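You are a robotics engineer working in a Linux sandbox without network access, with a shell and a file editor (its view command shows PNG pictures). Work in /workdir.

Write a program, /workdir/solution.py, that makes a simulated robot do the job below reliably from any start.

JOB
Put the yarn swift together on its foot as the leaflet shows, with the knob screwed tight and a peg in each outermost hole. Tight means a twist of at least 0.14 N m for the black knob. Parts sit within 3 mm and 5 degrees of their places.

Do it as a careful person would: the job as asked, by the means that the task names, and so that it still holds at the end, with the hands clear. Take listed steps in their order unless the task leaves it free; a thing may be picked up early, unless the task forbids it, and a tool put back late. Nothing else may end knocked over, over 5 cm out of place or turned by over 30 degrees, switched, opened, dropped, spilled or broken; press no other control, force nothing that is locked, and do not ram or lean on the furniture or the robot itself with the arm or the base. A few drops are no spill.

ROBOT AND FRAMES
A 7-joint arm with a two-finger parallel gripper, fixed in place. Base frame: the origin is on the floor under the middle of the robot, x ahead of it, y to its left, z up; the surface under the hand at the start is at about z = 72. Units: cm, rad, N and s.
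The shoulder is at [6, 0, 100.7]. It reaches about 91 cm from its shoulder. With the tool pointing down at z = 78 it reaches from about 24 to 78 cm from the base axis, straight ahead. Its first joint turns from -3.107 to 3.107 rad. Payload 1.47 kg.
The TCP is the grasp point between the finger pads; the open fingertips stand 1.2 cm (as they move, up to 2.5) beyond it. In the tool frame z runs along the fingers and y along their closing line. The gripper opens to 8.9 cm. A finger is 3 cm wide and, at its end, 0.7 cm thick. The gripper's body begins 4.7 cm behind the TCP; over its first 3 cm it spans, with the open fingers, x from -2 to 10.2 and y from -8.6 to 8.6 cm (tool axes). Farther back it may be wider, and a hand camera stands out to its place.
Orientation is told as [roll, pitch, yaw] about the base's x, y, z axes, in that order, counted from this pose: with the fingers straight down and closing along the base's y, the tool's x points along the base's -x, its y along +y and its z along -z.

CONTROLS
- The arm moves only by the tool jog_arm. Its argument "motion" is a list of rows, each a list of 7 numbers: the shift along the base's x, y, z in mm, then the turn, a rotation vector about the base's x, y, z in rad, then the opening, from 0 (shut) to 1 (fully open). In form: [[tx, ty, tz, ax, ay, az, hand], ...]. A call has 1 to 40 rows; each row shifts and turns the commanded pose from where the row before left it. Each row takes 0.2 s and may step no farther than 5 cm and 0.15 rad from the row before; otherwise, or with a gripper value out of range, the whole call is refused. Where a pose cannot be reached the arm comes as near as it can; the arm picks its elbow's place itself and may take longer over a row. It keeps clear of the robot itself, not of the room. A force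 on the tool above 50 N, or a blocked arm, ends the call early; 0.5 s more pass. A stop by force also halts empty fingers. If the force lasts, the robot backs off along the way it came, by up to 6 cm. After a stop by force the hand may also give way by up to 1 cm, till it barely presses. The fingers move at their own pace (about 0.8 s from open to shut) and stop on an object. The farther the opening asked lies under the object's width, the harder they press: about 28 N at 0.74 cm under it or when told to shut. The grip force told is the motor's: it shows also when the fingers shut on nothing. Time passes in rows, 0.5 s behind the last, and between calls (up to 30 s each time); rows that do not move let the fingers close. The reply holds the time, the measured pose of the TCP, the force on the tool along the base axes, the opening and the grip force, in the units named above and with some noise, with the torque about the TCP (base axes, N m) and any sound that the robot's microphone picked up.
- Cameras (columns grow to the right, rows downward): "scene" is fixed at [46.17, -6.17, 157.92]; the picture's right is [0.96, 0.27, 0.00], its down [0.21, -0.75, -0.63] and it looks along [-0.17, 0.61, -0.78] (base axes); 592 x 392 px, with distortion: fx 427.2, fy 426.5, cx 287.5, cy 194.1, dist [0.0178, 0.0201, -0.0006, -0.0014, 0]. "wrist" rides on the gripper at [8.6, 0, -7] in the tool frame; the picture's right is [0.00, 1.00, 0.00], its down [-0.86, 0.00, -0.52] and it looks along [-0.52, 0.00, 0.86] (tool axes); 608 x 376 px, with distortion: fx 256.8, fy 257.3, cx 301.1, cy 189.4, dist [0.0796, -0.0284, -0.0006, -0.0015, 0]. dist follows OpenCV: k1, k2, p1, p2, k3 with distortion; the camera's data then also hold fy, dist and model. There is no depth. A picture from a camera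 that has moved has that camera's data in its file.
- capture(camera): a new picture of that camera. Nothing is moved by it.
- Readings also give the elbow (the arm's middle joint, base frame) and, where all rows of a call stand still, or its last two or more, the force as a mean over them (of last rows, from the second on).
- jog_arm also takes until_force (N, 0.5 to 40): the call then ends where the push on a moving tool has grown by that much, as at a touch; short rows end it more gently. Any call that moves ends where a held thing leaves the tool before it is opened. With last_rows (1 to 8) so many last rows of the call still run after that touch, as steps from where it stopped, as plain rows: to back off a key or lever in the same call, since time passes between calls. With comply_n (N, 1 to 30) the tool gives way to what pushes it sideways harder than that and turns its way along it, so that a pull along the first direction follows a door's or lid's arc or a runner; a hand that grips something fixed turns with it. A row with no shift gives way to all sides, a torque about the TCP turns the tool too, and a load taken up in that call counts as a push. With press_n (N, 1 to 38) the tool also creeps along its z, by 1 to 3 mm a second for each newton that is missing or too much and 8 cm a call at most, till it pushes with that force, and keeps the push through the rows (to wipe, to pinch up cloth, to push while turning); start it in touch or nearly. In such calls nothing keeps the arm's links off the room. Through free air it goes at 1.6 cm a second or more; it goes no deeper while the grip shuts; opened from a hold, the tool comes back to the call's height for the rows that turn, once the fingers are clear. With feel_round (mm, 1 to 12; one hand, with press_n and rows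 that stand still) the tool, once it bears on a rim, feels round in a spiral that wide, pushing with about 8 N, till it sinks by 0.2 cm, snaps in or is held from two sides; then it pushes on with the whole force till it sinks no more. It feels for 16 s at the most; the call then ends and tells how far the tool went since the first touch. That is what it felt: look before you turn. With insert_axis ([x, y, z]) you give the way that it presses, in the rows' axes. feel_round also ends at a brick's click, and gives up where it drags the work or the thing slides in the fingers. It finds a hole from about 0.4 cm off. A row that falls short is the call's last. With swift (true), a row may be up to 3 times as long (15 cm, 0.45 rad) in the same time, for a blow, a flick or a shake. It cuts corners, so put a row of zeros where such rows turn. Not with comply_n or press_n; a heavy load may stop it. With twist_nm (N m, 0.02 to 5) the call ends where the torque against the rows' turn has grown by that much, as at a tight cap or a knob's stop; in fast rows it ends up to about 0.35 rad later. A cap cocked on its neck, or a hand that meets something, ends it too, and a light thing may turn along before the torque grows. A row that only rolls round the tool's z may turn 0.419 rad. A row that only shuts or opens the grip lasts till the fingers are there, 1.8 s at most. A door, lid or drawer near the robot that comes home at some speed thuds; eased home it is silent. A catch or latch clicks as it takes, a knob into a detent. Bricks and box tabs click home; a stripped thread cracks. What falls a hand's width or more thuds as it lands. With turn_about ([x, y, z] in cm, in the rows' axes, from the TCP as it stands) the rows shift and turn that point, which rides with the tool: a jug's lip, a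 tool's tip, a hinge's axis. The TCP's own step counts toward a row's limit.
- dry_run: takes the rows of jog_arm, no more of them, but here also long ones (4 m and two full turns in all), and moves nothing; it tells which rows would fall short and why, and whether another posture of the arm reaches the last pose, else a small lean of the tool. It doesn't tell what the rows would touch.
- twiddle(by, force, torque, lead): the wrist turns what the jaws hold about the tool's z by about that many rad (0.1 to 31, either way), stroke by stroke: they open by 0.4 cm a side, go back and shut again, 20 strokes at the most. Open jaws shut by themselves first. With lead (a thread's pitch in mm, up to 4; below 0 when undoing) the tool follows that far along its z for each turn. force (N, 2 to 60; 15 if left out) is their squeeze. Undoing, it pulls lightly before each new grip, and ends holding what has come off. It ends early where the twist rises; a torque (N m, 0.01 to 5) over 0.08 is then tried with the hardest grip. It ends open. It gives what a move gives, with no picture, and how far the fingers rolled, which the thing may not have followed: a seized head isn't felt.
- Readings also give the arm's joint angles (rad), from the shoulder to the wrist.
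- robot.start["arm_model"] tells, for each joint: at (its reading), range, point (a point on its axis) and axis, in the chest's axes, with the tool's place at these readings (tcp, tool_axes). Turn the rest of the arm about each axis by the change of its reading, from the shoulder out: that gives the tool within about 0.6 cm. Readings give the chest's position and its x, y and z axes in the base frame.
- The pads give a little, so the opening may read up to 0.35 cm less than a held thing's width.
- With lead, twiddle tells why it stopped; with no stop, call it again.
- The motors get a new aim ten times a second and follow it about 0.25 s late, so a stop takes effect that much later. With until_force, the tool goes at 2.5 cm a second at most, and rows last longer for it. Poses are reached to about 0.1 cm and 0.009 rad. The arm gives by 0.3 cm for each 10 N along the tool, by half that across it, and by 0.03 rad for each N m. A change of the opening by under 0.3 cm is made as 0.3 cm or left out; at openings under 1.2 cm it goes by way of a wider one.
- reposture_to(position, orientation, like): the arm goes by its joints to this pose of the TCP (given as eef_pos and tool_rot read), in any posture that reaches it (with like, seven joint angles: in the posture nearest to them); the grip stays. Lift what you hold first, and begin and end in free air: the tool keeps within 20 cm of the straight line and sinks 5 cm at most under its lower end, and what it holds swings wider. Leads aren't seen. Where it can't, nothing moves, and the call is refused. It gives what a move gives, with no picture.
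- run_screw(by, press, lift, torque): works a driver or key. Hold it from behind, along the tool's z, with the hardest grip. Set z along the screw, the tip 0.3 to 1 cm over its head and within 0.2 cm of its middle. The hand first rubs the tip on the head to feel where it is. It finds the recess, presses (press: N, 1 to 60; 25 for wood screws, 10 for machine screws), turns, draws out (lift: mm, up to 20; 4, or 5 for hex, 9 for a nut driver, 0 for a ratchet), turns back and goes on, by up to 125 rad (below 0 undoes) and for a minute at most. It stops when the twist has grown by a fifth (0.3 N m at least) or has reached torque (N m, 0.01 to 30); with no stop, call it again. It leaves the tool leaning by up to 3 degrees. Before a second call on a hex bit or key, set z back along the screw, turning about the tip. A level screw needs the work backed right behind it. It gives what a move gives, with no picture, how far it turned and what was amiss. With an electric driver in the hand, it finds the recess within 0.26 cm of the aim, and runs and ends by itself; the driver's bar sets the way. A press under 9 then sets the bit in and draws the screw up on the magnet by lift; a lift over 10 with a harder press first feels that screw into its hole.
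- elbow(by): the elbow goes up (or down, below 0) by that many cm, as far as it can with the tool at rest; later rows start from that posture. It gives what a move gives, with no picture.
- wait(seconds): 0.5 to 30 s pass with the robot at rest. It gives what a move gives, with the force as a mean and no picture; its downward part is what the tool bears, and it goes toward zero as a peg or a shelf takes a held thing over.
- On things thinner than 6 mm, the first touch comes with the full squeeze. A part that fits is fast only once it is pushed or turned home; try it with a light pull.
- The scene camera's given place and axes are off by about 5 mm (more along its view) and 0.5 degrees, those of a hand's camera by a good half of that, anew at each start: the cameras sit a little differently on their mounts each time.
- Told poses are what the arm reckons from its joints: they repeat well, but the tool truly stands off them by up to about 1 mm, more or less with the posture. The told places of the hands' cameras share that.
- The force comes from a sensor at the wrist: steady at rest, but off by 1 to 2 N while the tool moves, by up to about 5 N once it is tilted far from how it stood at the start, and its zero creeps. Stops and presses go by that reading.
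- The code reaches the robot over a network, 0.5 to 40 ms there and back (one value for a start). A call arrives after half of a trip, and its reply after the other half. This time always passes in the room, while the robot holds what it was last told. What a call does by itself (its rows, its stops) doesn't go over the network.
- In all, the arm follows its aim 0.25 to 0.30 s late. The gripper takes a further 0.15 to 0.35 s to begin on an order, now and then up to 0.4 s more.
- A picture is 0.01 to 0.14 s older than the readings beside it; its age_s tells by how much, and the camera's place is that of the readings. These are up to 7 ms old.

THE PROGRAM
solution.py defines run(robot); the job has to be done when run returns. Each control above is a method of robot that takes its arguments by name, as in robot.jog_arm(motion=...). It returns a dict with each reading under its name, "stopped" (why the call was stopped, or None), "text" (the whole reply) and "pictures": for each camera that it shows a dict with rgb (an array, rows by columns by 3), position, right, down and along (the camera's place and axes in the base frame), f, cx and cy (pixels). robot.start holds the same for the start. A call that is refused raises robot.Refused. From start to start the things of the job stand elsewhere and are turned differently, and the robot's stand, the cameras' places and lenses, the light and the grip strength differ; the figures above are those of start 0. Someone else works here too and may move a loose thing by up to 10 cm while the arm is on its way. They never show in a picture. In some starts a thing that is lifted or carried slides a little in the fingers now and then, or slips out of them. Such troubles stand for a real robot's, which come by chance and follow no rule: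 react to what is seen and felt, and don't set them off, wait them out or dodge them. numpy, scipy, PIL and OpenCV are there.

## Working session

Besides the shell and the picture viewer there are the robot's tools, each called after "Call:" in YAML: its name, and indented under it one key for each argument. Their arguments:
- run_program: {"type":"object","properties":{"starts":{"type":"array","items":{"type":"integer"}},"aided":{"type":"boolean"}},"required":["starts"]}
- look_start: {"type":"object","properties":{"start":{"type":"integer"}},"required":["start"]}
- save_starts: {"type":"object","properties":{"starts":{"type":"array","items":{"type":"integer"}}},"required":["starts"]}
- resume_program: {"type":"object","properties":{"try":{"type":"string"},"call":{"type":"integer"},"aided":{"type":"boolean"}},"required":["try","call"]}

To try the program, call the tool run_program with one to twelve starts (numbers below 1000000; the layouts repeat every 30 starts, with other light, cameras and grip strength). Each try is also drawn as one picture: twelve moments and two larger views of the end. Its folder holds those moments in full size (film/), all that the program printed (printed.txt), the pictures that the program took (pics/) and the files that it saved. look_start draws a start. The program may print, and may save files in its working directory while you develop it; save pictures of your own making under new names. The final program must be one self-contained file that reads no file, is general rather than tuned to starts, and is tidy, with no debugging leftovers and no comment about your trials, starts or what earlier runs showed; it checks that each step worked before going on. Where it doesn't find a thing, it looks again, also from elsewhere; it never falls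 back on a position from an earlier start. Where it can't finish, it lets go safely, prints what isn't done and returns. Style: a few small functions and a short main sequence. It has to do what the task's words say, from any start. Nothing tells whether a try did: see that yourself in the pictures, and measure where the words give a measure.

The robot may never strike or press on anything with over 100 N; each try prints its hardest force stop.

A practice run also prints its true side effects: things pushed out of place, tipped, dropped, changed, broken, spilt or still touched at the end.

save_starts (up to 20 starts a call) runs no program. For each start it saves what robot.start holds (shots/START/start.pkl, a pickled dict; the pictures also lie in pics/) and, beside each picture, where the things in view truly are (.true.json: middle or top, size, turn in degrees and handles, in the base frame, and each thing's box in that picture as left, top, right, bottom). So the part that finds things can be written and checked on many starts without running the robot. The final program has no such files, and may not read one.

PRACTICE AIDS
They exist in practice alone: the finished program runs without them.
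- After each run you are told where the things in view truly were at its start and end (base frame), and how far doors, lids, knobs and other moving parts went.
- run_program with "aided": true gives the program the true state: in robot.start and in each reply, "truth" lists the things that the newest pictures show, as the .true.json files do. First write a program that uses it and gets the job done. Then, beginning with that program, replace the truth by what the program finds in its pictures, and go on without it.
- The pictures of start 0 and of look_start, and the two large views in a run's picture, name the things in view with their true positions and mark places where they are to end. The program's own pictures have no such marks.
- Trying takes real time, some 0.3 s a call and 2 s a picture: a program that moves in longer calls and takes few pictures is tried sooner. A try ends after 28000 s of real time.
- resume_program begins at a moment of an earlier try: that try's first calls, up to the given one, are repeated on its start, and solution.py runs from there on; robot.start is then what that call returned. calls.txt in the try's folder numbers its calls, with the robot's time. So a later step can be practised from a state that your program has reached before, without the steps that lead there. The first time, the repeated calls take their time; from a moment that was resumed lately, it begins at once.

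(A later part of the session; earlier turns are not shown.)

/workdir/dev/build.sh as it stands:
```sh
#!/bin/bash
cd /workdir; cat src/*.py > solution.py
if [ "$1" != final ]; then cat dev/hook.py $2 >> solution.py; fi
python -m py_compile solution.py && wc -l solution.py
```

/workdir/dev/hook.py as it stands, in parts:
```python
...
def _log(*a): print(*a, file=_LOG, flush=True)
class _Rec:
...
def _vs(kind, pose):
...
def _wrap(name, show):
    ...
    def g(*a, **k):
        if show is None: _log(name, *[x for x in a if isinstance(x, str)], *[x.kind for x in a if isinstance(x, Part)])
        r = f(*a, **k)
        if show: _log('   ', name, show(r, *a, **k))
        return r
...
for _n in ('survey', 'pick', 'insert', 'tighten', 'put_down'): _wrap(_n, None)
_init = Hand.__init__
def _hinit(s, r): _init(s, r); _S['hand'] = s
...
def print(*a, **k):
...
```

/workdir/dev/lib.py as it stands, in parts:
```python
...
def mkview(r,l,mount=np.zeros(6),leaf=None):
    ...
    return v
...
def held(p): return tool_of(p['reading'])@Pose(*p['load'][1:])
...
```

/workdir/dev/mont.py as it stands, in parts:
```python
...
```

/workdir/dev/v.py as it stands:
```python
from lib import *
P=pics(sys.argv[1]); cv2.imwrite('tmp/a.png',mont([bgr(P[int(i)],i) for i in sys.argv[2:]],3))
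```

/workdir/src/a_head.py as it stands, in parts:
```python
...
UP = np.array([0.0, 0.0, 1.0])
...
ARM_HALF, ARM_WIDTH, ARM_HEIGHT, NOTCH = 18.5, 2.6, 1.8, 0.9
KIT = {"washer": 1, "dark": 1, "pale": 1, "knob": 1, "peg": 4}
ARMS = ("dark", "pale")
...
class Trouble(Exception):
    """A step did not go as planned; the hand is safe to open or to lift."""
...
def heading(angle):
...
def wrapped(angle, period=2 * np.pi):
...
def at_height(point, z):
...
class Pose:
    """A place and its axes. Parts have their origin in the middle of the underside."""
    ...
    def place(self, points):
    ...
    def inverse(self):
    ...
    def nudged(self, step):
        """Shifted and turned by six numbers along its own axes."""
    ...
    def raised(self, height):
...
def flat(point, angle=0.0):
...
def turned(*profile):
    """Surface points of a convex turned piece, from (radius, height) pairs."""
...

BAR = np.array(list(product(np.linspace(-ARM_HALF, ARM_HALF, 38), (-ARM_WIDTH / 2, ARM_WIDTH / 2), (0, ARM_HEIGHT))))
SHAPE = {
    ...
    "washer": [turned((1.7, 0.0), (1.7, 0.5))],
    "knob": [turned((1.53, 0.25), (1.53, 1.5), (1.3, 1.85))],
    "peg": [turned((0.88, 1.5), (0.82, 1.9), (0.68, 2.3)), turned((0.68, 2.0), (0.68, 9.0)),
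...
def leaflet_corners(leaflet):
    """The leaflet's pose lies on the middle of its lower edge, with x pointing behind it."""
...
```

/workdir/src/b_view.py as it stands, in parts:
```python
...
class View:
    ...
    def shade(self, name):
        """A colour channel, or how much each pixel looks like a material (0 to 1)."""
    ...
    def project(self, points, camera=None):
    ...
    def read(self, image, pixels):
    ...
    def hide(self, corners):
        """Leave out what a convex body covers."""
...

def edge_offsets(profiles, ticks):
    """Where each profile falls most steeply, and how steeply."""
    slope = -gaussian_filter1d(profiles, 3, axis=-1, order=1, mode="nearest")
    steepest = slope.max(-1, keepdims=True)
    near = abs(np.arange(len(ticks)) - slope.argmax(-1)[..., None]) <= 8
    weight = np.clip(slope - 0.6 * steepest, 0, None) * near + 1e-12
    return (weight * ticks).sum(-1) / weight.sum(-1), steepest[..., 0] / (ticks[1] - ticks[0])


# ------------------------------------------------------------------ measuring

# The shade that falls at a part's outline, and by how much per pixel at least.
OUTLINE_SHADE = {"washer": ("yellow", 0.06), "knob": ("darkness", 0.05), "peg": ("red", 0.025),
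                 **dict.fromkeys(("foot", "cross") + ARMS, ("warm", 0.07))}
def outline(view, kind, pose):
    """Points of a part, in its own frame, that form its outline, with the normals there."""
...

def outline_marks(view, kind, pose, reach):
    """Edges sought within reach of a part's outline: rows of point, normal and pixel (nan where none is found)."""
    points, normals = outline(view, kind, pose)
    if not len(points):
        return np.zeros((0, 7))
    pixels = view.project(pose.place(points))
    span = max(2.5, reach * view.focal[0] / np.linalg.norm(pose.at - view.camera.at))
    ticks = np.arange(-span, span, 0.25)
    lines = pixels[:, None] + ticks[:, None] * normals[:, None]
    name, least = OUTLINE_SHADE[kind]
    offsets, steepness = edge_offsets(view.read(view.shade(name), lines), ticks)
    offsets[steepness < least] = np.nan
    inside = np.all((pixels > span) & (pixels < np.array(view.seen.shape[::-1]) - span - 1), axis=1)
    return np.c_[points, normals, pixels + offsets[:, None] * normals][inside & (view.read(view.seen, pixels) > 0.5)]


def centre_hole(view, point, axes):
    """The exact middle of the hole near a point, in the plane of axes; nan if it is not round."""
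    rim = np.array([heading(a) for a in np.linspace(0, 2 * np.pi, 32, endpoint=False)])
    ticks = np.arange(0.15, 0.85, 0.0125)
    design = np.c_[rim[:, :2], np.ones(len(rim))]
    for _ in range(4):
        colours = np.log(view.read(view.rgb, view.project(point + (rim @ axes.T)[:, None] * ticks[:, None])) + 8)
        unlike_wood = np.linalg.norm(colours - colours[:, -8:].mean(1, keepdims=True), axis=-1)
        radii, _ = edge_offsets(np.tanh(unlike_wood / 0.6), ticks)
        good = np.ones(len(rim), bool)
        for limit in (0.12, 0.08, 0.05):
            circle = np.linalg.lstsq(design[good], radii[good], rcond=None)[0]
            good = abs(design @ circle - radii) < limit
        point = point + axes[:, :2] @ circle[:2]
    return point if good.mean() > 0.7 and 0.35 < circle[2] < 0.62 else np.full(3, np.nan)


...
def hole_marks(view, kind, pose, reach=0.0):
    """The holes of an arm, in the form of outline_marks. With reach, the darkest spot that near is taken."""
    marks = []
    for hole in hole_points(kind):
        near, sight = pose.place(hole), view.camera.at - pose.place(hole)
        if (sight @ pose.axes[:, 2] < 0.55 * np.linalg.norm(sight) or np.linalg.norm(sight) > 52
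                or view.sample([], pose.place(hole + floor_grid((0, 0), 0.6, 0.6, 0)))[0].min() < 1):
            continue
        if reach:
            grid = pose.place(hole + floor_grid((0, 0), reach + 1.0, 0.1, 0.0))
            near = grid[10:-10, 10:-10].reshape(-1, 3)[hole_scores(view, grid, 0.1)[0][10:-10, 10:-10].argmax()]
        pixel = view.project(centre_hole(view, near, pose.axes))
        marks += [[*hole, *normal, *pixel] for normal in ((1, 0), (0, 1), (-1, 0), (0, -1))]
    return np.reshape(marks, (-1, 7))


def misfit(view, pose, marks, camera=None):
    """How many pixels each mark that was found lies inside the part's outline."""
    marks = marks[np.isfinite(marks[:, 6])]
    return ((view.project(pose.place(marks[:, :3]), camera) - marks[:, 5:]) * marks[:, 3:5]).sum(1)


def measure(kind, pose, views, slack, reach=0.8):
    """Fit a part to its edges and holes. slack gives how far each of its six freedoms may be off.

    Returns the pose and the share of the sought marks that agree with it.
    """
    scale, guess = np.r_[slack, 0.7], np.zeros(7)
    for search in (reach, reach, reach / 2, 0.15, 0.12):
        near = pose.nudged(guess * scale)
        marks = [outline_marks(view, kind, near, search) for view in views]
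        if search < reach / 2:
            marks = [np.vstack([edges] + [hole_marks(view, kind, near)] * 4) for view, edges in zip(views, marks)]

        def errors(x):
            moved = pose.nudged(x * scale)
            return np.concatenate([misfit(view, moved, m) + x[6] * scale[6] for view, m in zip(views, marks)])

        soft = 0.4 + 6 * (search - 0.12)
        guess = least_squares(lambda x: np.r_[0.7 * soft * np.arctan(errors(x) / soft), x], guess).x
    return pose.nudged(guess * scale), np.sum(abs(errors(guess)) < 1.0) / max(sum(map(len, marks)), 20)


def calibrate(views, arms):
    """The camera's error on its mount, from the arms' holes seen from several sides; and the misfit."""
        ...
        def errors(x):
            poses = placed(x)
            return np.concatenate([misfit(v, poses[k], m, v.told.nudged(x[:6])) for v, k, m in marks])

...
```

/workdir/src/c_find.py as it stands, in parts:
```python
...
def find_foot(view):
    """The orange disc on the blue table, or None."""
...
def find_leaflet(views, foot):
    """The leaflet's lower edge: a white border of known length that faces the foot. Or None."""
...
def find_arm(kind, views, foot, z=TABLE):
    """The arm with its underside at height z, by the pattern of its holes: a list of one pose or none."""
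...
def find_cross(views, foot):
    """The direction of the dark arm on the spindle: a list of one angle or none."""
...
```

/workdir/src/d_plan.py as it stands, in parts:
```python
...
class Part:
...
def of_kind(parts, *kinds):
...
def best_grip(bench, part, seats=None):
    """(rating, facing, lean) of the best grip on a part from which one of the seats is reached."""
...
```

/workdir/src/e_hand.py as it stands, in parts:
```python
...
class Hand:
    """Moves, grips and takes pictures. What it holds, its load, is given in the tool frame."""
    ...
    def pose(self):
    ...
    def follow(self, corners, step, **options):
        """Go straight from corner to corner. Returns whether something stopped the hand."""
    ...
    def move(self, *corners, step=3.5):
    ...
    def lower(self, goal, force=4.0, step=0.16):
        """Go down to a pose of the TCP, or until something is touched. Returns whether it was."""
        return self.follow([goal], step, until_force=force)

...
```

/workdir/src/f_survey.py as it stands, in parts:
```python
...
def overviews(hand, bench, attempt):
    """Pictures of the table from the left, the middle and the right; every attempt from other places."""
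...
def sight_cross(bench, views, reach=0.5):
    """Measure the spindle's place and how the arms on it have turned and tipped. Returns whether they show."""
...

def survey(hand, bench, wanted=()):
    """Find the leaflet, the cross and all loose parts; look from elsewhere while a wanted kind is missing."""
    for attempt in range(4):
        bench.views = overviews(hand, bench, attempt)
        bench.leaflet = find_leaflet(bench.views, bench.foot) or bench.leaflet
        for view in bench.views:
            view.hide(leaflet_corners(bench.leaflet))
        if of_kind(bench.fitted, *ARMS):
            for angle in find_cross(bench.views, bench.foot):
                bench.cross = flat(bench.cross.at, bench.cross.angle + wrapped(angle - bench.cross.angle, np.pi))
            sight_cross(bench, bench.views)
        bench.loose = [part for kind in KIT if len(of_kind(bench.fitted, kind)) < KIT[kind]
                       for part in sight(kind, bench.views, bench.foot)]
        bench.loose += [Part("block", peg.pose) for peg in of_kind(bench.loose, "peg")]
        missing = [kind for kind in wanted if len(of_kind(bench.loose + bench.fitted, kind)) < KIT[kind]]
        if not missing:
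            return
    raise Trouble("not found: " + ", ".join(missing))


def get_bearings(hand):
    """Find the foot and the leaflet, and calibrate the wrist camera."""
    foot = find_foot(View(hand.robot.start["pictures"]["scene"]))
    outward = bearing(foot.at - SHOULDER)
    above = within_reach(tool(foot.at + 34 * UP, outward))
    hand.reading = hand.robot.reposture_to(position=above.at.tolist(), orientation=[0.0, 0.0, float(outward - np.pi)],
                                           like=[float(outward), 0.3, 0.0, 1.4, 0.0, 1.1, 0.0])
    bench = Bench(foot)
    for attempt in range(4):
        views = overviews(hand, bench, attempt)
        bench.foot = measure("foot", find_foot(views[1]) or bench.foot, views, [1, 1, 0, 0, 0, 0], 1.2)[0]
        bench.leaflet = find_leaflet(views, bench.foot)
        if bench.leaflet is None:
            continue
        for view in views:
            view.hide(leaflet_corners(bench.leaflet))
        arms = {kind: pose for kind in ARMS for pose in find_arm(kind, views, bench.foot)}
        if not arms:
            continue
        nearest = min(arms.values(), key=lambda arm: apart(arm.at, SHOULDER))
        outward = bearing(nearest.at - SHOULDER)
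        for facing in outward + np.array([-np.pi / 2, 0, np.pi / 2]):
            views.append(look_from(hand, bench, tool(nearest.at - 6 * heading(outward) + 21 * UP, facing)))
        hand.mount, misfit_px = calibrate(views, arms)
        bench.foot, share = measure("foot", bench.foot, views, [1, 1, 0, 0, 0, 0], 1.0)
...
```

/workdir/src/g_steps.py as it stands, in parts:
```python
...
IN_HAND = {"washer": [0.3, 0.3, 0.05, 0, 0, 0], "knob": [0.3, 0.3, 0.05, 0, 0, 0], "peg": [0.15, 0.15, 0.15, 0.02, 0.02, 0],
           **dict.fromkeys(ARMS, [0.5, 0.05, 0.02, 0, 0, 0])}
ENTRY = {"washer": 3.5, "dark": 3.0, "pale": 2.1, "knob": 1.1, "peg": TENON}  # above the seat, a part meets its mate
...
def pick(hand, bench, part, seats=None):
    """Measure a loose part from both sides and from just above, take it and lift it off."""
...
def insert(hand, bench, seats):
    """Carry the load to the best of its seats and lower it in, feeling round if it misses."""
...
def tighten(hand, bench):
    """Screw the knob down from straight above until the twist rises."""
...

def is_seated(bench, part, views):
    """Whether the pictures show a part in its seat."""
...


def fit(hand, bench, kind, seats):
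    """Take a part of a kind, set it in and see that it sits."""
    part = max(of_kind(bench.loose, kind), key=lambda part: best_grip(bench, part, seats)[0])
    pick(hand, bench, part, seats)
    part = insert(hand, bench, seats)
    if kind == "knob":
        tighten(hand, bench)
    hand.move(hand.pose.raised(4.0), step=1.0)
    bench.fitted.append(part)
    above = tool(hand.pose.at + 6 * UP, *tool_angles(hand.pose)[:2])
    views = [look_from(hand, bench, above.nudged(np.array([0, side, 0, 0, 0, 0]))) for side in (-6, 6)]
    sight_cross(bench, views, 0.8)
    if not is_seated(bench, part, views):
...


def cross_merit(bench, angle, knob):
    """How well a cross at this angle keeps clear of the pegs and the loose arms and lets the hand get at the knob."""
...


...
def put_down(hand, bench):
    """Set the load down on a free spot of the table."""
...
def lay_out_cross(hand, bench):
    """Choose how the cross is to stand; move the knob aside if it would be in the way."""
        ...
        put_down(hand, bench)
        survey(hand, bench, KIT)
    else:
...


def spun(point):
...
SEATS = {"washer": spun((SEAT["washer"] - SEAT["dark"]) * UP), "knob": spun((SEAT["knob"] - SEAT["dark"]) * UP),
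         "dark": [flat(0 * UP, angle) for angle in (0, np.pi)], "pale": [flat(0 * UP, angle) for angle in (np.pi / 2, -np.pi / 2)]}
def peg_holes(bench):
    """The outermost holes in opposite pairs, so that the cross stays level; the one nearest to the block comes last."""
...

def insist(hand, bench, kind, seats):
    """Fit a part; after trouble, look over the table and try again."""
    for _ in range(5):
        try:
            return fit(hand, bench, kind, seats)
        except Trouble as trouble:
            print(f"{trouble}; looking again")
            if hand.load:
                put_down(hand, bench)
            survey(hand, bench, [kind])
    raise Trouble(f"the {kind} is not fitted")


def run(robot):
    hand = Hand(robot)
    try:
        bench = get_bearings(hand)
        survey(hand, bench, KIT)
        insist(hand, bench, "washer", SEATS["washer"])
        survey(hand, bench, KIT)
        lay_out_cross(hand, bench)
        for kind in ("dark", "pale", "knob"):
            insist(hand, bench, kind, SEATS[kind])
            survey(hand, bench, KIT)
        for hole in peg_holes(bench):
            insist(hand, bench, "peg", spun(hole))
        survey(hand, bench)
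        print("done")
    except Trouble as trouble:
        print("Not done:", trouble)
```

View /workdir/tmp/a.png

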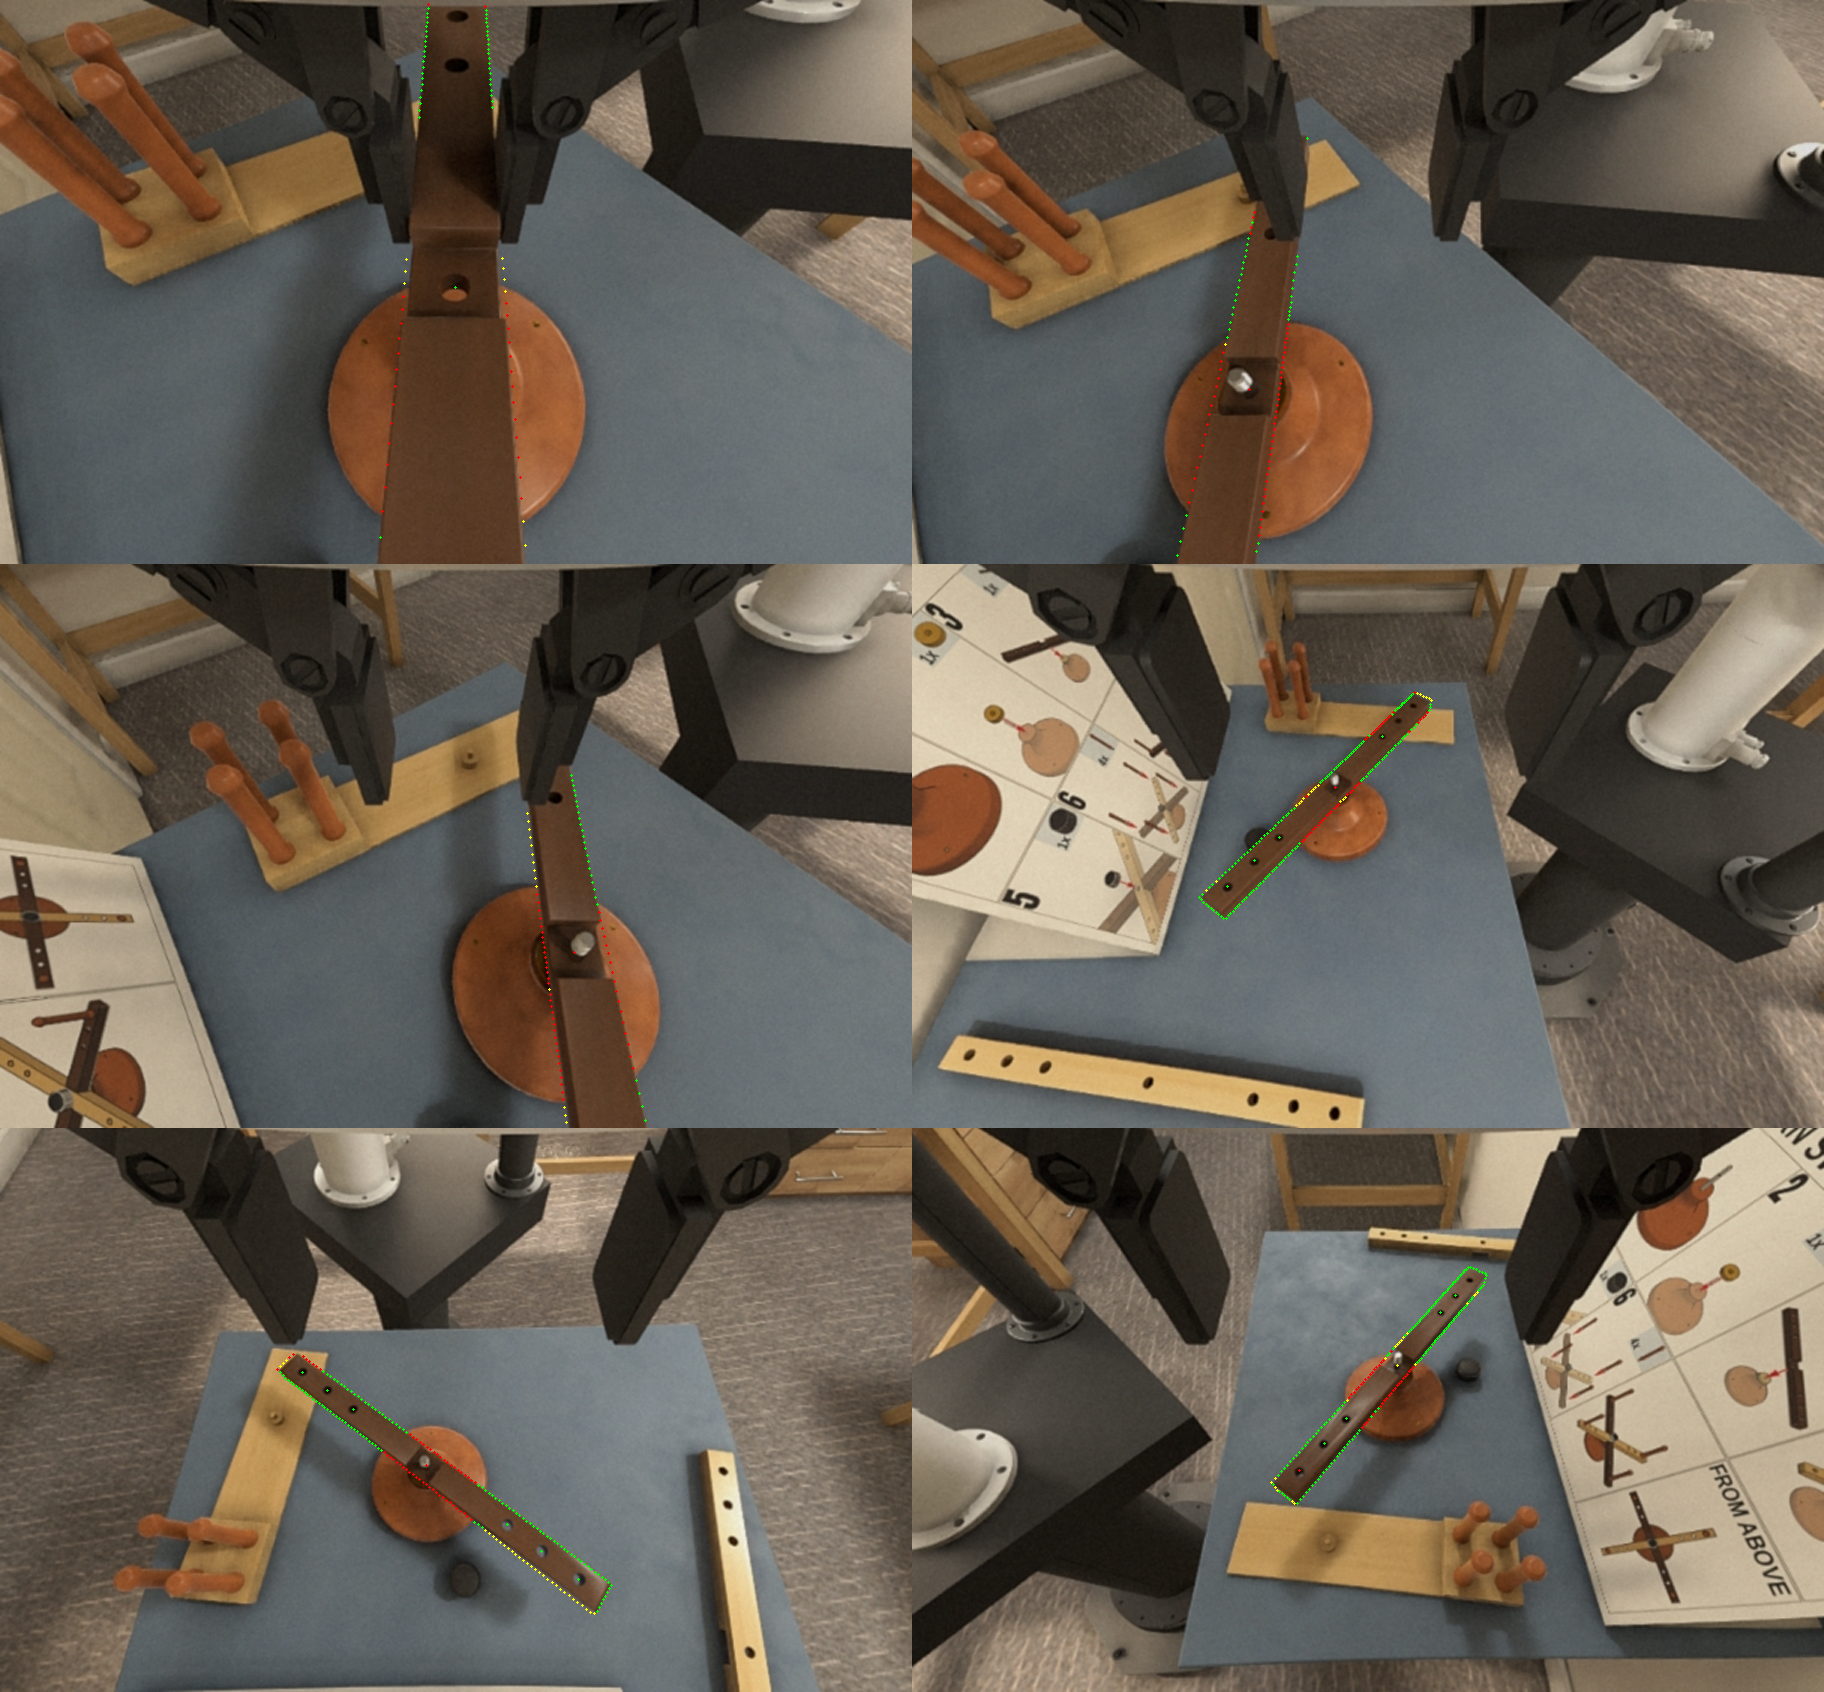

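```bash
cd /workdir && python - <<'E'
p='/workdir/src/b_view.py'; s=open(p).read()
a=s.index("def edge_offsets"); b=s.index("# ------------------------------------------------------------------ measuring")
s=s[:a]+'''def falling(profiles):
    """How much each profile falls from one sample to the next."""
    return -gaussian_filter1d(profiles, 3, axis=1, order=1, mode="nearest")


def steepest(slopes, ticks):
    """The tick at which each row of slopes is greatest."""
    near = abs(np.arange(len(ticks)) - slopes.argmax(1)[:, None]) <= 8
    weight = np.clip(slopes - 0.6 * slopes.max(1, keepdims=True), 0, None) * near + 1e-12
    return (weight * ticks).sum(1) / weight.sum(1)


'''+s[b:]
s=s.replace("radii, _ = edge_offsets(np.tanh(unlike_wood / 0.6), ticks)","radii = steepest(falling(np.tanh(unlike_wood / 0.6)), ticks)")
a=s.index("def outline_marks"); b=s.index("def centre_hole")
s=s[:a]+'''def outline_marks(view, kind, pose, reach):
    """Edges sought within reach of a part's outline. From afar they are told by the part's shade, then by any contrast.

    Rows hold the point, the normal, the pixel (nan where none is found) and whether the shade is right there.
    """
    points, normals = outline(view, kind, pose)
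    if not len(points):
        return np.zeros((0, 8))
    pixels = view.project(pose.place(points))
    span = max(3.0, reach * view.focal[0] / np.linalg.norm(pose.at - view.camera.at))
    ticks = np.arange(-span, span, 0.25)
    lines = pixels[:, None] + ticks[:, None] * normals[:, None]
    name, least = OUTLINE_SHADE[kind]
    slopes = 4 * falling(view.read(view.shade(name), lines)) / least
    right_shade = slopes.max(1) > 1
    if reach < FINE:
        slopes = np.linalg.norm(falling(view.read(view.rgb, lines)), axis=2) * np.exp(-(ticks / span) ** 2)
    offsets = np.where(slopes.max(1) > 1, steepest(slopes, ticks), np.nan)
    inside = np.all((pixels > span) & (pixels < np.array(view.seen.shape[::-1]) - span - 1), axis=1)
    marks = np.c_[points, normals, pixels + offsets[:, None] * normals, right_shade]
    return marks[inside & (view.read(view.seen, pixels) > 0.5)]


'''+s[b:]
s=s.replace("[[*hole, *normal, *pixel] for","[[*hole, *normal, *pixel, True] for").replace("np.reshape(marks, (-1, 7))","np.reshape(marks, (-1, 8))")
s=s.replace('''    """How many pixels each mark that was found lies inside the part's outline."""
    marks = marks[np.isfinite(marks[:, 6])]
    return ((view.project(pose.place(marks[:, :3]), camera) - marks[:, 5:]) * marks[:, 3:5]).sum(1)''','''    """How many pixels each mark lies inside the part's outline."""
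    return ((view.project(pose.place(marks[:, :3]), camera) - marks[:, 5:7]) * marks[:, 3:5]).sum(1)''')
s=s.replace("if search < reach / 2:","if search < FINE:").replace("for search in (reach, reach, reach / 2, 0.15, 0.12):","for search in (reach, reach, max(reach / 2, FINE), 0.15, 0.12):")
s=s.replace("soft * np.arctan(errors(x) / soft)","soft * np.arctan(np.nan_to_num(errors(x)) / soft)")
s=s.replace('''    return pose.nudged(guess * scale), np.sum(abs(errors(guess)) < 1.0) / max(sum(map(len, marks)), 20)''','''    agreeing = (abs(errors(guess)) < 1.0) * np.vstack(marks)[:, 7]
    return pose.nudged(guess * scale), agreeing.sum() / max(len(agreeing), 20)''')
s=s.replace('''            return np.concatenate([misfit(v, poses[k], m, v.told.nudged(x[:6])) for v, k, m in marks])''','''            found = np.concatenate([misfit(v, poses[k], m, v.told.nudged(x[:6])) for v, k, m in marks])
            return found[np.isfinite(found)]''')
s=s.replace('''# The shade that falls''','''FINE = 0.2
# The shade that falls''')
open(p,'w').write(s)
E
sed -i 's/m\[:,5:\]/m[:,5:7]/' dev/t5.py; python dev/t5.py
cat > dev/t6.py <<'E'
from lib import *
# shape check of the small parts against the truth, from the saved views
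C={}
for s in [0,1,3,4,5,8,9,12,13,14]:
    P,T=pickle.load(open(f'data/e{s}.pkl','rb')); g=lambda n:list(T[n].values())[-1]; D={n:(r,l) for n,r,l in P}
    sv=['survey0','survey1','survey2']
    V=[mkview(*D[n]) for n in sv]; foot=find_foot(V[0]); leaf=find_leaflet(V,foot)
    V=[mkview(*D[n],leaf=leaf) for n in sv+['dark swift arm2','dark swift arm3','dark swift arm0']]
    mount,q=calibrate(V,{k:find_arm(k,V[:3],foot)[0] for k in ARMS}); C[s]=mount
    print(s,mount[:3],np.degrees(mount[3:]),round(q,2),end=' ')
    V=[mkview(*D[n],mount,leaf) for n in D if n!='start']
    for k,n in(('washer','brass washer'),('knob','black knob')):
        t=g(n); tr=np.r_[t['centre'][:2],t['foot_top_z'][0]]
        W=[v for v in V if np.linalg.norm(v.camera.at-tr)<33]
        p,q=measure(k,flat(tr+.1),W,[1,1,1,0,0,0],.5); print(k,p.at-tr,round(q,2),len(W),end=' ')
    print()
pickle.dump(C,open('data/mounts.pkl','wb'))
E
python dev/t6.py
```

```text
[30.77 40.61 81.75] [30.75 40.67 81.92] [ 0.59 97.32] 0.6391752577319587
[23] [30.7  40.64 77.54] [ 0.06 97.29] 0.32727272727272727 0.06588101387023926
[24] [30.67 40.64 77.66] [ 0.11 97.4 ] 0.37142857142857144 0.07276701927185059
[23, 24] [30.66 40.64 77.65] [ 0.49 97.34] 0.35514018691588783 0.11494755744934082
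[25] [30.74 40.66 77.63] [ 0.17 97.2 ] 0.7642857142857142 0.08460235595703125
[26] [30.66 40.67 77.58] [ 0.23 97.32] 0.7684887459807074 0.08487200736999512
[27] [30.65 40.64 77.8 ] [ 0.32 97.48] 0.7702702702702703 0.07772707939147949
[25, 26, 27] [30.66 40.68 77.75] [ 0.37 97.25] 0.7769145394006659 0.22856760025024414
(array([-0.17,  0.11, -0.59, -0.  , -0.  ,  0.  ]), np.float64(0.17446416557692146))
0 [0.16 0.02 0.24] [ 0.22 -0.02 -0.26] 0.15 washer [ 0.01  0.01 -0.04] 1.0 6 knob [0.06 0.02 0.06] 0.89 8 
1 [ 0.08 -0.13 -0.24] [ 0.06  0.34 -0.19] 0.17 washer [-0.05 -0.01 -0.05] 1.0 6 knob [ 0.01 -0.03  0.06] 0.82 7 
3 [-0.04 -0.13  0.17] [-0.24 -0.31 -0.2 ] 0.13 washer [0.05 0.02 0.04] 0.97 6 knob [ 0.01 -0.02  0.11] 0.91 7 
4 [-0.16 -0.04  0.07] [-0.16  0.12  0.43] 0.2 washer [-0.14  0.02  0.02] 1.0 7 knob [-0.07  0.07  0.14] 0.8 6 
5 [ 0.14  0.08 -0.08] [-0.02 -0.05 -0.25] 0.13 washer [ 0.08  0.02 -0.03] 0.98 6 knob [0.04 0.01 0.05] 0.89 9 
8 [-0.11 -0.07  0.38] [ 0.06  0.   -0.27] 0.17 washer [ 0.01 -0.08  0.01] 0.97 7 knob [ 0.02 -0.07  0.09] 0.83 5 
9 [-0.09  0.05 -0.63] [-0.17 -0.25  0.13] 0.14 washer [ 0.03 -0.01  0.01] 1.0 5 knob [-0.04  0.02  0.11] 0.92 9 
12 [-0.11  0.08 -0.6 ] [-0.16  0.06  0.24] 0.17 washer [-0.04 -0.13 -0.03] 1.0 7 knob [-0.05 -0.07  0.1 ] 0.83 8 
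13 [ 0.13  0.27 -0.31] [ 0.27  0.02 -0.46] 0.15 washer [ 0.03 -0.08  0.02] 0.99 6 knob [-0.03 -0.06  0.16] 0.86 10 
14 [-0.05  0.15  0.43] [-0.13  0.01  0.22] 0.14 washer [-0.03 -0.03  0.03] 0.98 7 knob [ 0.01 -0.03  0.16] 0.89 7 
```

```bash
cd /workdir && python - <<'E'
p='/workdir/src/a_head.py'; s=open(p).read()
s=s.replace('''BAR = np.array(list(product(np.linspace(-ARM_HALF, ARM_HALF, 38), (-ARM_WIDTH / 2, ARM_WIDTH / 2), (0, ARM_HEIGHT))))''',
'''BAR = np.array([[x, side * y, z] for x in np.linspace(-ARM_HALF, ARM_HALF, 38) for side in (-1, 1)
                for y, z in ((1.2, 0.0), (1.3, 0.1), (1.3, 1.7), (1.2, 1.8))])''')
s=s.replace("turned((1.53, 0.25), (1.53, 1.5), (1.3, 1.85))","turned((1.53, 0.33), (1.53, 1.6), (1.3, 1.95))")
open(p,'w').write(s)

p='/workdir/src/f_survey.py'; s=open(p).read()
a=s.index("def survey("); b=s.index("def get_bearings")
s=s[:a]+'''def is_seated(bench, part):
    """Whether the last overviews show a part in its seat."""
    seat = bench.cross @ part.pose
    pose, share = measure(part.kind, seat, bench.views, [0.1, 0.1, 0.5, 0.02, 0.02, 0.02 * (part.kind in ARMS)])
    return share > 0.35 and np.linalg.norm(pose.at - seat.at) < 0.35


def survey(hand, bench, placed=None):
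    """Find the leaflet, the cross and all loose parts, and see whether a part just placed sits.

    While something is missing, look again from elsewhere.
    """
    for attempt in range(4):
        bench.views = overviews(hand, bench, attempt)
        bench.leaflet = find_leaflet(bench.views, bench.foot) or bench.leaflet
        for view in bench.views:
            view.hide(leaflet_corners(bench.leaflet))
        if placed and placed not in bench.fitted:
            bench.fitted.append(placed)
        if of_kind(bench.fitted, *ARMS):
            for angle in find_cross(bench.views, bench.foot):
                bench.cross = flat(bench.cross.at, bench.cross.angle + wrapped(angle - bench.cross.angle, np.pi))
            sight_cross(bench, bench.views)
        if placed and not is_seated(bench, placed):
            bench.fitted.remove(placed)
        bench.loose = [part for kind in KIT if len(of_kind(bench.fitted, kind)) < KIT[kind]
                       for part in sight(kind, bench.views, bench.foot)]
        bench.loose += [Part("block", peg.pose) for peg in of_kind(bench.loose, "peg")]
        missing = [kind for kind in KIT if len(of_kind(bench.loose + bench.fitted, kind)) < KIT[kind]]
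        if not missing:
            return
    raise Trouble("not found: " + ", ".join(missing))


'''+s[b:]
open(p,'w').write(s)

p='/workdir/src/g_steps.py'; s=open(p).read()
a=s.index("def is_seated("); b=s.index("def cross_merit")
s=s[:a]+'''def fit(hand, bench, kind, seats):
    """Take a part of a kind and set it in. Returns it as it should now sit."""
    part = max(of_kind(bench.loose, kind), key=lambda part: best_grip(bench, part, seats)[0])
    pick(hand, bench, part, seats)
    part = insert(hand, bench, seats)
    if kind == "knob":
        tighten(hand, bench)
    hand.move(hand.pose.raised(4.0), step=1.0)
    return part


'''+s[b:]
a=s.index("def insist(")
s=s[:a]+'''def insist(hand, bench, kind, seats):
    """Fit a part and see that it sits; after trouble, look over the table and try again."""
    for _ in range(5):
        part = None
        try:
            part = fit(hand, bench, kind, seats)
        except Trouble as trouble:
            print(f"{trouble}; looking again")
            if hand.load:
                put_down(hand, bench)
        survey(hand, bench, part)
        if part in bench.fitted:
            return
    raise Trouble(f"the {kind} is not fitted")


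def run(robot):
    hand = Hand(robot)
    try:
        bench = get_bearings(hand)
        survey(hand, bench)
        insist(hand, bench, "washer", SEATS["washer"])
        lay_out_cross(hand, bench)
        for kind in ("dark", "pale", "knob"):
            insist(hand, bench, kind, SEATS[kind])
        for hole in peg_holes(bench):
            insist(hand, bench, "peg", spun(hole))
        print("done")
    except Trouble as trouble:
        print("Not done:", trouble)
'''
s=s.replace("survey(hand, bench, KIT)","survey(hand, bench)")
s=s.replace("**dict.fromkeys(ARMS, [0.5, 0.05, 0.02, 0, 0, 0])}","**dict.fromkeys(ARMS, [0.5, 0.05, 0.05, 0, 0.01, 0.005])}")
open(p,'w').write(s)
p='/workdir/src/e_hand.py'; s=open(p).read()
s=s.replace("return self.follow([goal], step, until_force=force)","return self.follow([goal, goal], step, until_force=force)")
open(p,'w').write(s)
p='/workdir/dev/hook.py'; s=open(p).read()
s=s.replace("if show: _log(","if show and not (name == 'measure' and _S.get('quiet')): _log(")
s=s.replace("_init = Hand","""_sight = sight
def sight(kind, *a):
    _S['quiet'] = True; r = _sight(kind, *a); _S['quiet'] = False
    _log('    sight', kind, *[f"{p.pose.at} {_vs(kind, p.pose)[5:].split('truetilt')[0]};" for p in r]); return r
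_init = Hand""")
open(p,'w').write(s)
E
python dev/t5.py; dev/build.sh
```

```text
[30.76 40.66 81.83] [30.75 40.67 81.92] [ 0.63 97.32] 0.6526315789473685
[23] [30.69 40.64 77.62] [ 0.02 97.26] 0.32407407407407407 0.055100440979003906
[24] [30.68 40.64 77.72] [ 0.03 97.39] 0.3619047619047619 0.06236386299133301
[23, 24] [30.66 40.63 77.69] [ 0.41 97.36] 0.35046728971962615 0.10267043113708496
[25] [30.73 40.67 77.66] [ 0.19 97.22] 0.75 0.0708765983581543
[26] [30.66 40.66 77.58] [ 0.11 97.31] 0.7717041800643086 0.07731819152832031
[27] [30.66 40.64 77.83] [ 0.29 97.47] 0.8108108108108109 0.07282781600952148
[25, 26, 27] [30.66 40.68 77.75] [ 0.37 97.25] 0.7569367369589345 0.19198036193847656
(array([-0.17,  0.11, -0.59, -0.  , -0.  ,  0.  ]), np.float64(0.17446416557692146))
1130 solution.py
```

Call:
run_program:
  starts: [9]
  aided: true

```text
start 9: the program ran to its end; ended at 258 s after 108 calls; force stops 0; side effects: none; picture: runs/017_start9/film.png
truly, at the start (base frame, cm): brass washer middle [37.9, 22.7, 73.4], turned -52.0 degrees; dark swift arm middle [17.9, 56.6, 72.9], turned -46.0 degrees; pale swift arm middle [21.8, 71.6, 72.9], turned 125.0 degrees; swift peg middle [52.4, 31.6, 77.5], turned -52.0 degrees; swift peg middle [50.1, 34.6, 77.5], turned -52.0 degrees; swift peg middle [49.4, 29.3, 77.5], turned -52.0 degrees; swift peg middle [47.1, 32.3, 77.5], turned -52.0 degrees; black knob middle [35.2, 50.1, 73.0], turned 72.0 degrees; peg board middle [41.5, 25.5, 73.0], turned -52.0 degrees; leaflet middle [53.2, 57.3, 85.3], turned -46.0 degrees
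truly, at the end (base frame, cm): dark swift arm middle [30.7, 40.7, 78.6], turned 8.0 degrees; pale swift arm middle [30.7, 40.6, 79.3], turned 97.0 degrees; swift peg middle [52.4, 31.6, 77.5], turned -52.0 degrees; swift peg middle [50.1, 34.6, 77.5], turned -52.0 degrees; swift peg middle [49.4, 29.3, 77.5], turned -52.0 degrees; swift peg middle [47.1, 32.3, 77.5], turned -52.0 degrees; black knob middle [35.2, 50.1, 73.0], turned 72.0 degrees; peg board middle [41.5, 25.5, 73.0], turned -52.0 degrees; leaflet middle [53.2, 57.3, 85.3], turned -46.0 degrees
Not done: not found: pale
```

```bash
cd /workdir && awk '/pick pale/{f=1} f' runs/017_start9/log.txt | cut -c1-190 | grep -v "sight \(peg\|knob\)" | head -40; python dev/v.py 017 28 29 30 31 32 33
```

```text
pick pale
  [68] pic 23 [14.49, 71.53, 84.77] [0.0, 0.098, -2.522]
  [70] pic 24 [22.93, 63.89, 84.85] [-0.002, 0.098, -2.522]
    measure pale [21.79 71.64 72.  ] ang -144.6 tilt 0.0 moved [0.02 0.02 0.  ] share 0.90 views 2 | err [-0.01  0.04  0.  ] truetilt 0
  [72] pic 25 [18.96, 69.58, 79.33] [-0.002, 0.099, -2.524]
    measure pale [21.78 71.62 72.  ] ang -144.6 tilt 0.0 moved [-0.01 -0.02  0.  ] share 0.95 views 1 | err [-0.02  0.02  0.  ] truetilt 0
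  [73] jog_arm t=171.3 [18.92, 69.64, 74.92] F [-0.3, 0.1, -0.2] w 4.24   
insert
  [77] pic 26 [27.27, 40.21, 84.77] [-0.002, 0.1, -3.013]
    measure pale [30.73 40.73 81.92] ang -172.6 tilt 0.6 moved [-0.    0.07  0.01] share 0.68 views 1 | err [0.04 0.03 0.02] truetilt 0
    measure foot [30.74 40.7  72.  ] ang 0.0 tilt 0.0 moved [0.06 0.02 0.  ] share 0.50 views 1 
    measure dark [30.7  40.71 77.69] ang 97.4 tilt 0.5 moved [-0.04  0.   -0.01] share 0.72 views 1 | err [ 0.   -0.   -0.01] truetilt 0
  [82] jog_arm t=187.6 [27.21, 40.14, 81.44] F [0.1, 1.0, -1.7] w 2.59 stopped in row 13: the force on the tool changed by as much as was asked; the commanded pose now lies on the r  
    let_go pale [30.69 40.67 78.61] F [0.1, 1.0, -1.7]
survey pale
  [86] pic 27 [14.13, 52.32, 106.02] [-0.002, -0.004, -0.811]
  [88] pic 28 [30.08, 44.14, 105.97] [0.005, 0.122, -2.375]
  [90] pic 29 [40.94, 25.73, 105.99] [0.004, 0.0, 2.339]
    find_cross [98.]
    measure foot [30.68 40.69 72.  ] ang 0.0 tilt 0.0 moved [-0.  0.  0.] share 0.57 views 3 
    measure cross [30.66 40.68 77.76] ang 97.6 tilt 2.4 moved [-0.02 -0.01  0.06] share 0.61 views 3 | err [-0.01 -0.02  0.06] truetilt 0
    measure pale [30.72 40.62 78.45] ang -172.6 tilt 1.7 moved [ 0.06 -0.06  0.69] share 0.81 views 3 | err [0.01 0.04 0.05] truetilt 9
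    is_seated False
    sight pale
  [92] pic 30 [10.23, 55.72, 105.99] [-0.004, -0.003, -0.812]
  [94] pic 31 [26.26, 47.54, 105.99] [0.0, 0.12, -2.374]
  [96] pic 32 [37.35, 28.93, 106.02] [-0.002, 0.005, 2.331]
    find_cross [98.]
    measure foot [30.67 40.68 72.  ] ang 0.0 tilt 0.0 moved [-0.01 -0.01  0.  ] share 0.59 views 3 
    measure cross [30.65 40.66 77.75] ang 97.6 tilt 2.4 moved [-0.03 -0.01  0.05] share 0.61 views 3 | err [-0.01 -0.03  0.05] truetilt 0
    measure pale [30.72 40.59 78.45] ang -172.6 tilt 1.5 moved [ 0.07 -0.07  0.71] share 0.78 views 3 | err [0.01 0.02 0.05] truetilt 9
    is_seated False
    sight pale
  [98] pic 33 [14.16, 47.07, 105.97] [0.003, -0.005, -0.773]
  [100] pic 34 [30.43, 39.18, 106.02] [-0.003, 0.119, -2.358]
  [102] pic 35 [41.71, 20.85, 105.98] [0.002, 0.002, 2.367]
    find_cross [98.]
    measure foot [30.69 40.64 72.  ] ang 0.0 tilt 0.0 moved [ 0.01 -0.04  0.  ] share 0.60 views 3 
    measure cross [30.68 40.64 77.76] ang 97.5 tilt 2.3 moved [-0.01 -0.    0.06] share 0.66 views 3 | err [ 0.02 -0.05  0.06] truetilt 0
    measure pale [30.71 40.64 78.43] ang -172.5 tilt 1.6 moved [0.03 0.   0.66] share 0.79 views 3 | err [0.   0.06 0.02] truetilt 9
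```

View /workdir/tmp/a.png

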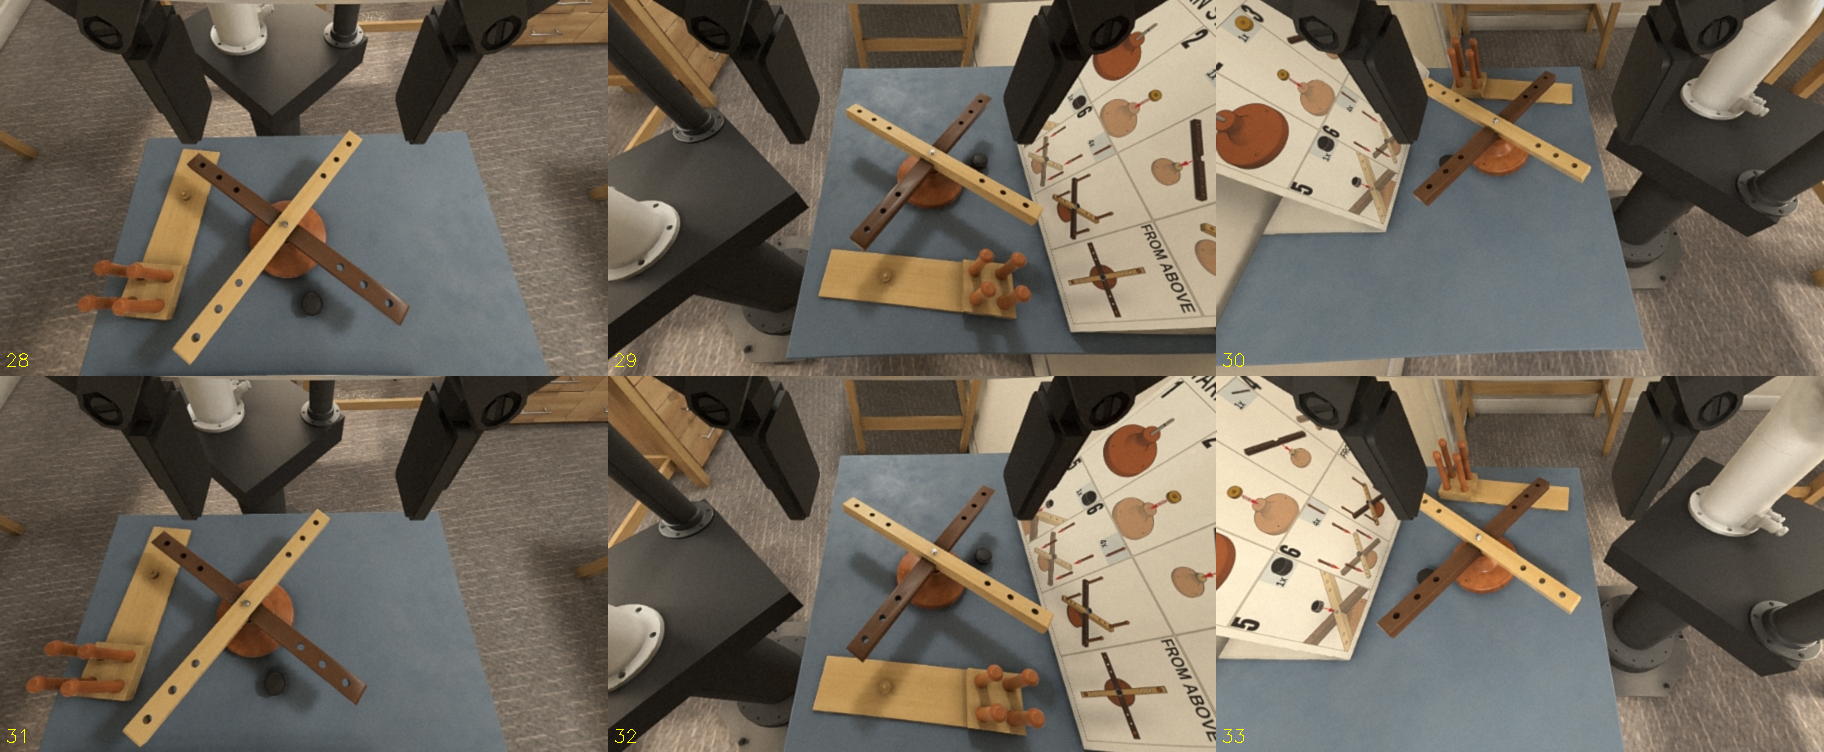

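```bash
cd /workdir && sed -n 80,84p runs/017_start9/calls.txt | cut -c1-150; cat > tmp/x.py <<'E'

def _run(robot):
    h=Hand(robot); h.opening=0.0; h.load=Part('pale',h.pose.inverse()@flat([30.69,40.67,78.61],np.radians(7.4)))
    def say(n): print(n,h.held.at,h.reading['contact_force'],h.reading['wrist_torque'],(h.reading['stopped'] or '')[:60])
    c=h.held; inv=h.load.pose.inverse(); say('start')
    for r in (0.06,0.12):
        ring=[(c@flat(r*heading(a)-0.07*UP,0.012*np.sin(2*a+1)))@inv for a in np.linspace(0,2*np.pi,9)]
        for q in ring: h.follow([q],1); say(f' r{r}')
        h.lower(c.raised(-0.9)@inv,3.0,0.1); say('lower')
        if h.held.at[2]<78: break
E
dev/build.sh dev tmp/x.py
```

```text
80 183.3 s jog_arm
81 184.5 s jog_arm
82 187.6 s jog_arm
83 189.3 s jog_arm
84 191.3 s jog_arm
1140 solution.py
```

Call:
resume_program:
  try: "017_start9"
  call: 82
  aided: true

```text
start 9: the program ran to its end; ended at 211 s after 20 calls; force stops 0; side effects: sw upper is still touched; picture: runs/018_start9/film.png
truly, at the start (base frame, cm): brass washer middle [37.9, 22.7, 73.4], turned -52.0 degrees; dark swift arm middle [17.9, 56.6, 72.9], turned -46.0 degrees; pale swift arm middle [21.8, 71.6, 72.9], turned 125.0 degrees; swift peg middle [52.4, 31.6, 77.5], turned -52.0 degrees; swift peg middle [50.1, 34.6, 77.5], turned -52.0 degrees; swift peg middle [49.4, 29.3, 77.5], turned -52.0 degrees; swift peg middle [47.1, 32.3, 77.5], turned -52.0 degrees; black knob middle [35.2, 50.1, 73.0], turned 72.0 degrees; peg board middle [41.5, 25.5, 73.0], turned -52.0 degrees; leaflet middle [53.2, 57.3, 85.3], turned -46.0 degrees
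truly, at the end (base frame, cm): dark swift arm middle [30.7, 40.6, 78.6], turned 8.0 degrees; pale swift arm middle [30.7, 40.6, 79.3], turned 98.0 degrees; swift peg middle [49.4, 29.3, 77.5], turned -52.0 degrees; black knob middle [35.2, 50.1, 73.0], turned 72.0 degrees; peg board middle [41.5, 25.5, 73.0], turned -52.0 degrees; leaflet middle [53.2, 57.3, 85.3], turned -46.0 degrees
start [30.69 40.67 78.61] [0.1, 1.0, -1.7] [-0.04, 0.01, 0.02] stopped in row 13: the force on the tool changed by as much 
 r0.06 [30.78 40.67 78.59] [-0.2, 0.2, -1.1] [-0.02, 0.0, 0.01] 
 r0.06 [30.76 40.67 78.55] [-0.3, 0.0, -0.5] [-0.02, -0.01, 0.0] 
 r0.06 [30.7  40.73 78.57] [0.1, 0.5, -0.7] [-0.06, -0.03, 0.01] 
 r0.06 [30.69 40.73 78.57] [2.3, 0.5, -0.9] [-0.05, -0.05, 0.0] 
 r0.06 [30.69 40.73 78.52] [2.7, 0.2, -0.1] [0.02, -0.1, 0.0] 
 r0.06 [30.69 40.66 78.54] [4.9, 2.1, -2.2] [0.03, -0.06, 0.05] 
 r0.06 [30.71 40.66 78.54] [4.7, 3.3, -2.3] [0.05, -0.05, 0.09] 
 r0.06 [30.71 40.66 78.55] [4.8, 3.1, -2.4] [0.06, -0.05, 0.09] 
 r0.06 [30.68 40.63 78.54] [3.9, 3.9, -2.6] [0.05, -0.02, 0.11] 
lower [30.7  40.66 78.35] [3.6, 2.8, -3.0] [0.0, 0.03, 0.07] stopped in row 5: the force on the tool changed by as much a
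 r0.12 [30.69 40.66 78.47] [2.0, 2.7, -3.1] [0.02, 0.02, 0.08] 
 r0.12 [30.69 40.65 78.63] [0.2, 0.3, -1.6] [0.0, 0.0, 0.01] 
 r0.12 [30.68 40.78 78.55] [-0.5, -0.5, -1.0] [0.01, -0.01, 0.0] 
 r0.12 [30.69 40.75 78.57] [2.2, 0.8, -1.1] [0.01, -0.05, 0.02] 
 r0.12 [30.69 40.75 78.57] [2.9, 1.5, -1.5] [-0.01, -0.01, 0.03] 
 r0.12 [30.68 40.65 78.59] [5.6, 3.9, -2.4] [0.05, -0.06, 0.09] 
 r0.12 [30.68 40.66 78.59] [4.2, 4.4, -1.2] [0.07, -0.09, 0.12] 
 r0.12 [30.69 40.66 78.59] [2.3, 4.4, 0.5] [0.06, -0.19, 0.12] 
 r0.12 [30.69 40.65 78.56] [1.2, 3.6, 0.9] [0.08, -0.11, 0.12] 
lower [30.68 40.66 78.36] [1.9, 3.2, -3.4] [0.02, 0.08, 0.09] stopped in row 4: the force on the tool changed by as much a
```

```bash
cd /workdir && cat > tmp/x.py <<'E'

def _run(robot):
    h=Hand(robot); h.opening=0.0; h.load=Part('pale',h.pose.inverse()@flat([30.69,40.67,78.61],np.radians(7.4)))
    def say(n): print(n,h.held.at.round(3).tolist(),h.reading['contact_force'],h.reading['wrist_torque'],(h.reading['stopped'] or '')[:20])
    def shift(d,n=2): h.reading=robot.jog_arm(motion=[[*map(float,10*np.array(d)),0,0,0,0]]+[[0]*7]*n)
    c=h.held; inv=h.load.pose.inverse(); say('start')
    shift([0,0,.3]); say('up')
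    for rep in range(2):
        P=[]; last=np.zeros(3)
        for a in (0,np.pi,np.pi/2,-np.pi/2):
            d=0.2*heading(a); shift(d-last); last=d; say(' probe'); P.append(h.held.at)
        shift(-last); say('back'); m=np.mean(P,0); shift(np.r_[(m-h.held.at)[:2],0]); say('mid')
    h.lower(Pose(at_height(h.held.at,77.72),c.axes)@inv,3.0,0.1); say('lower')
E
dev/build.sh dev tmp/x.py
```

```text
1143 solution.py
```

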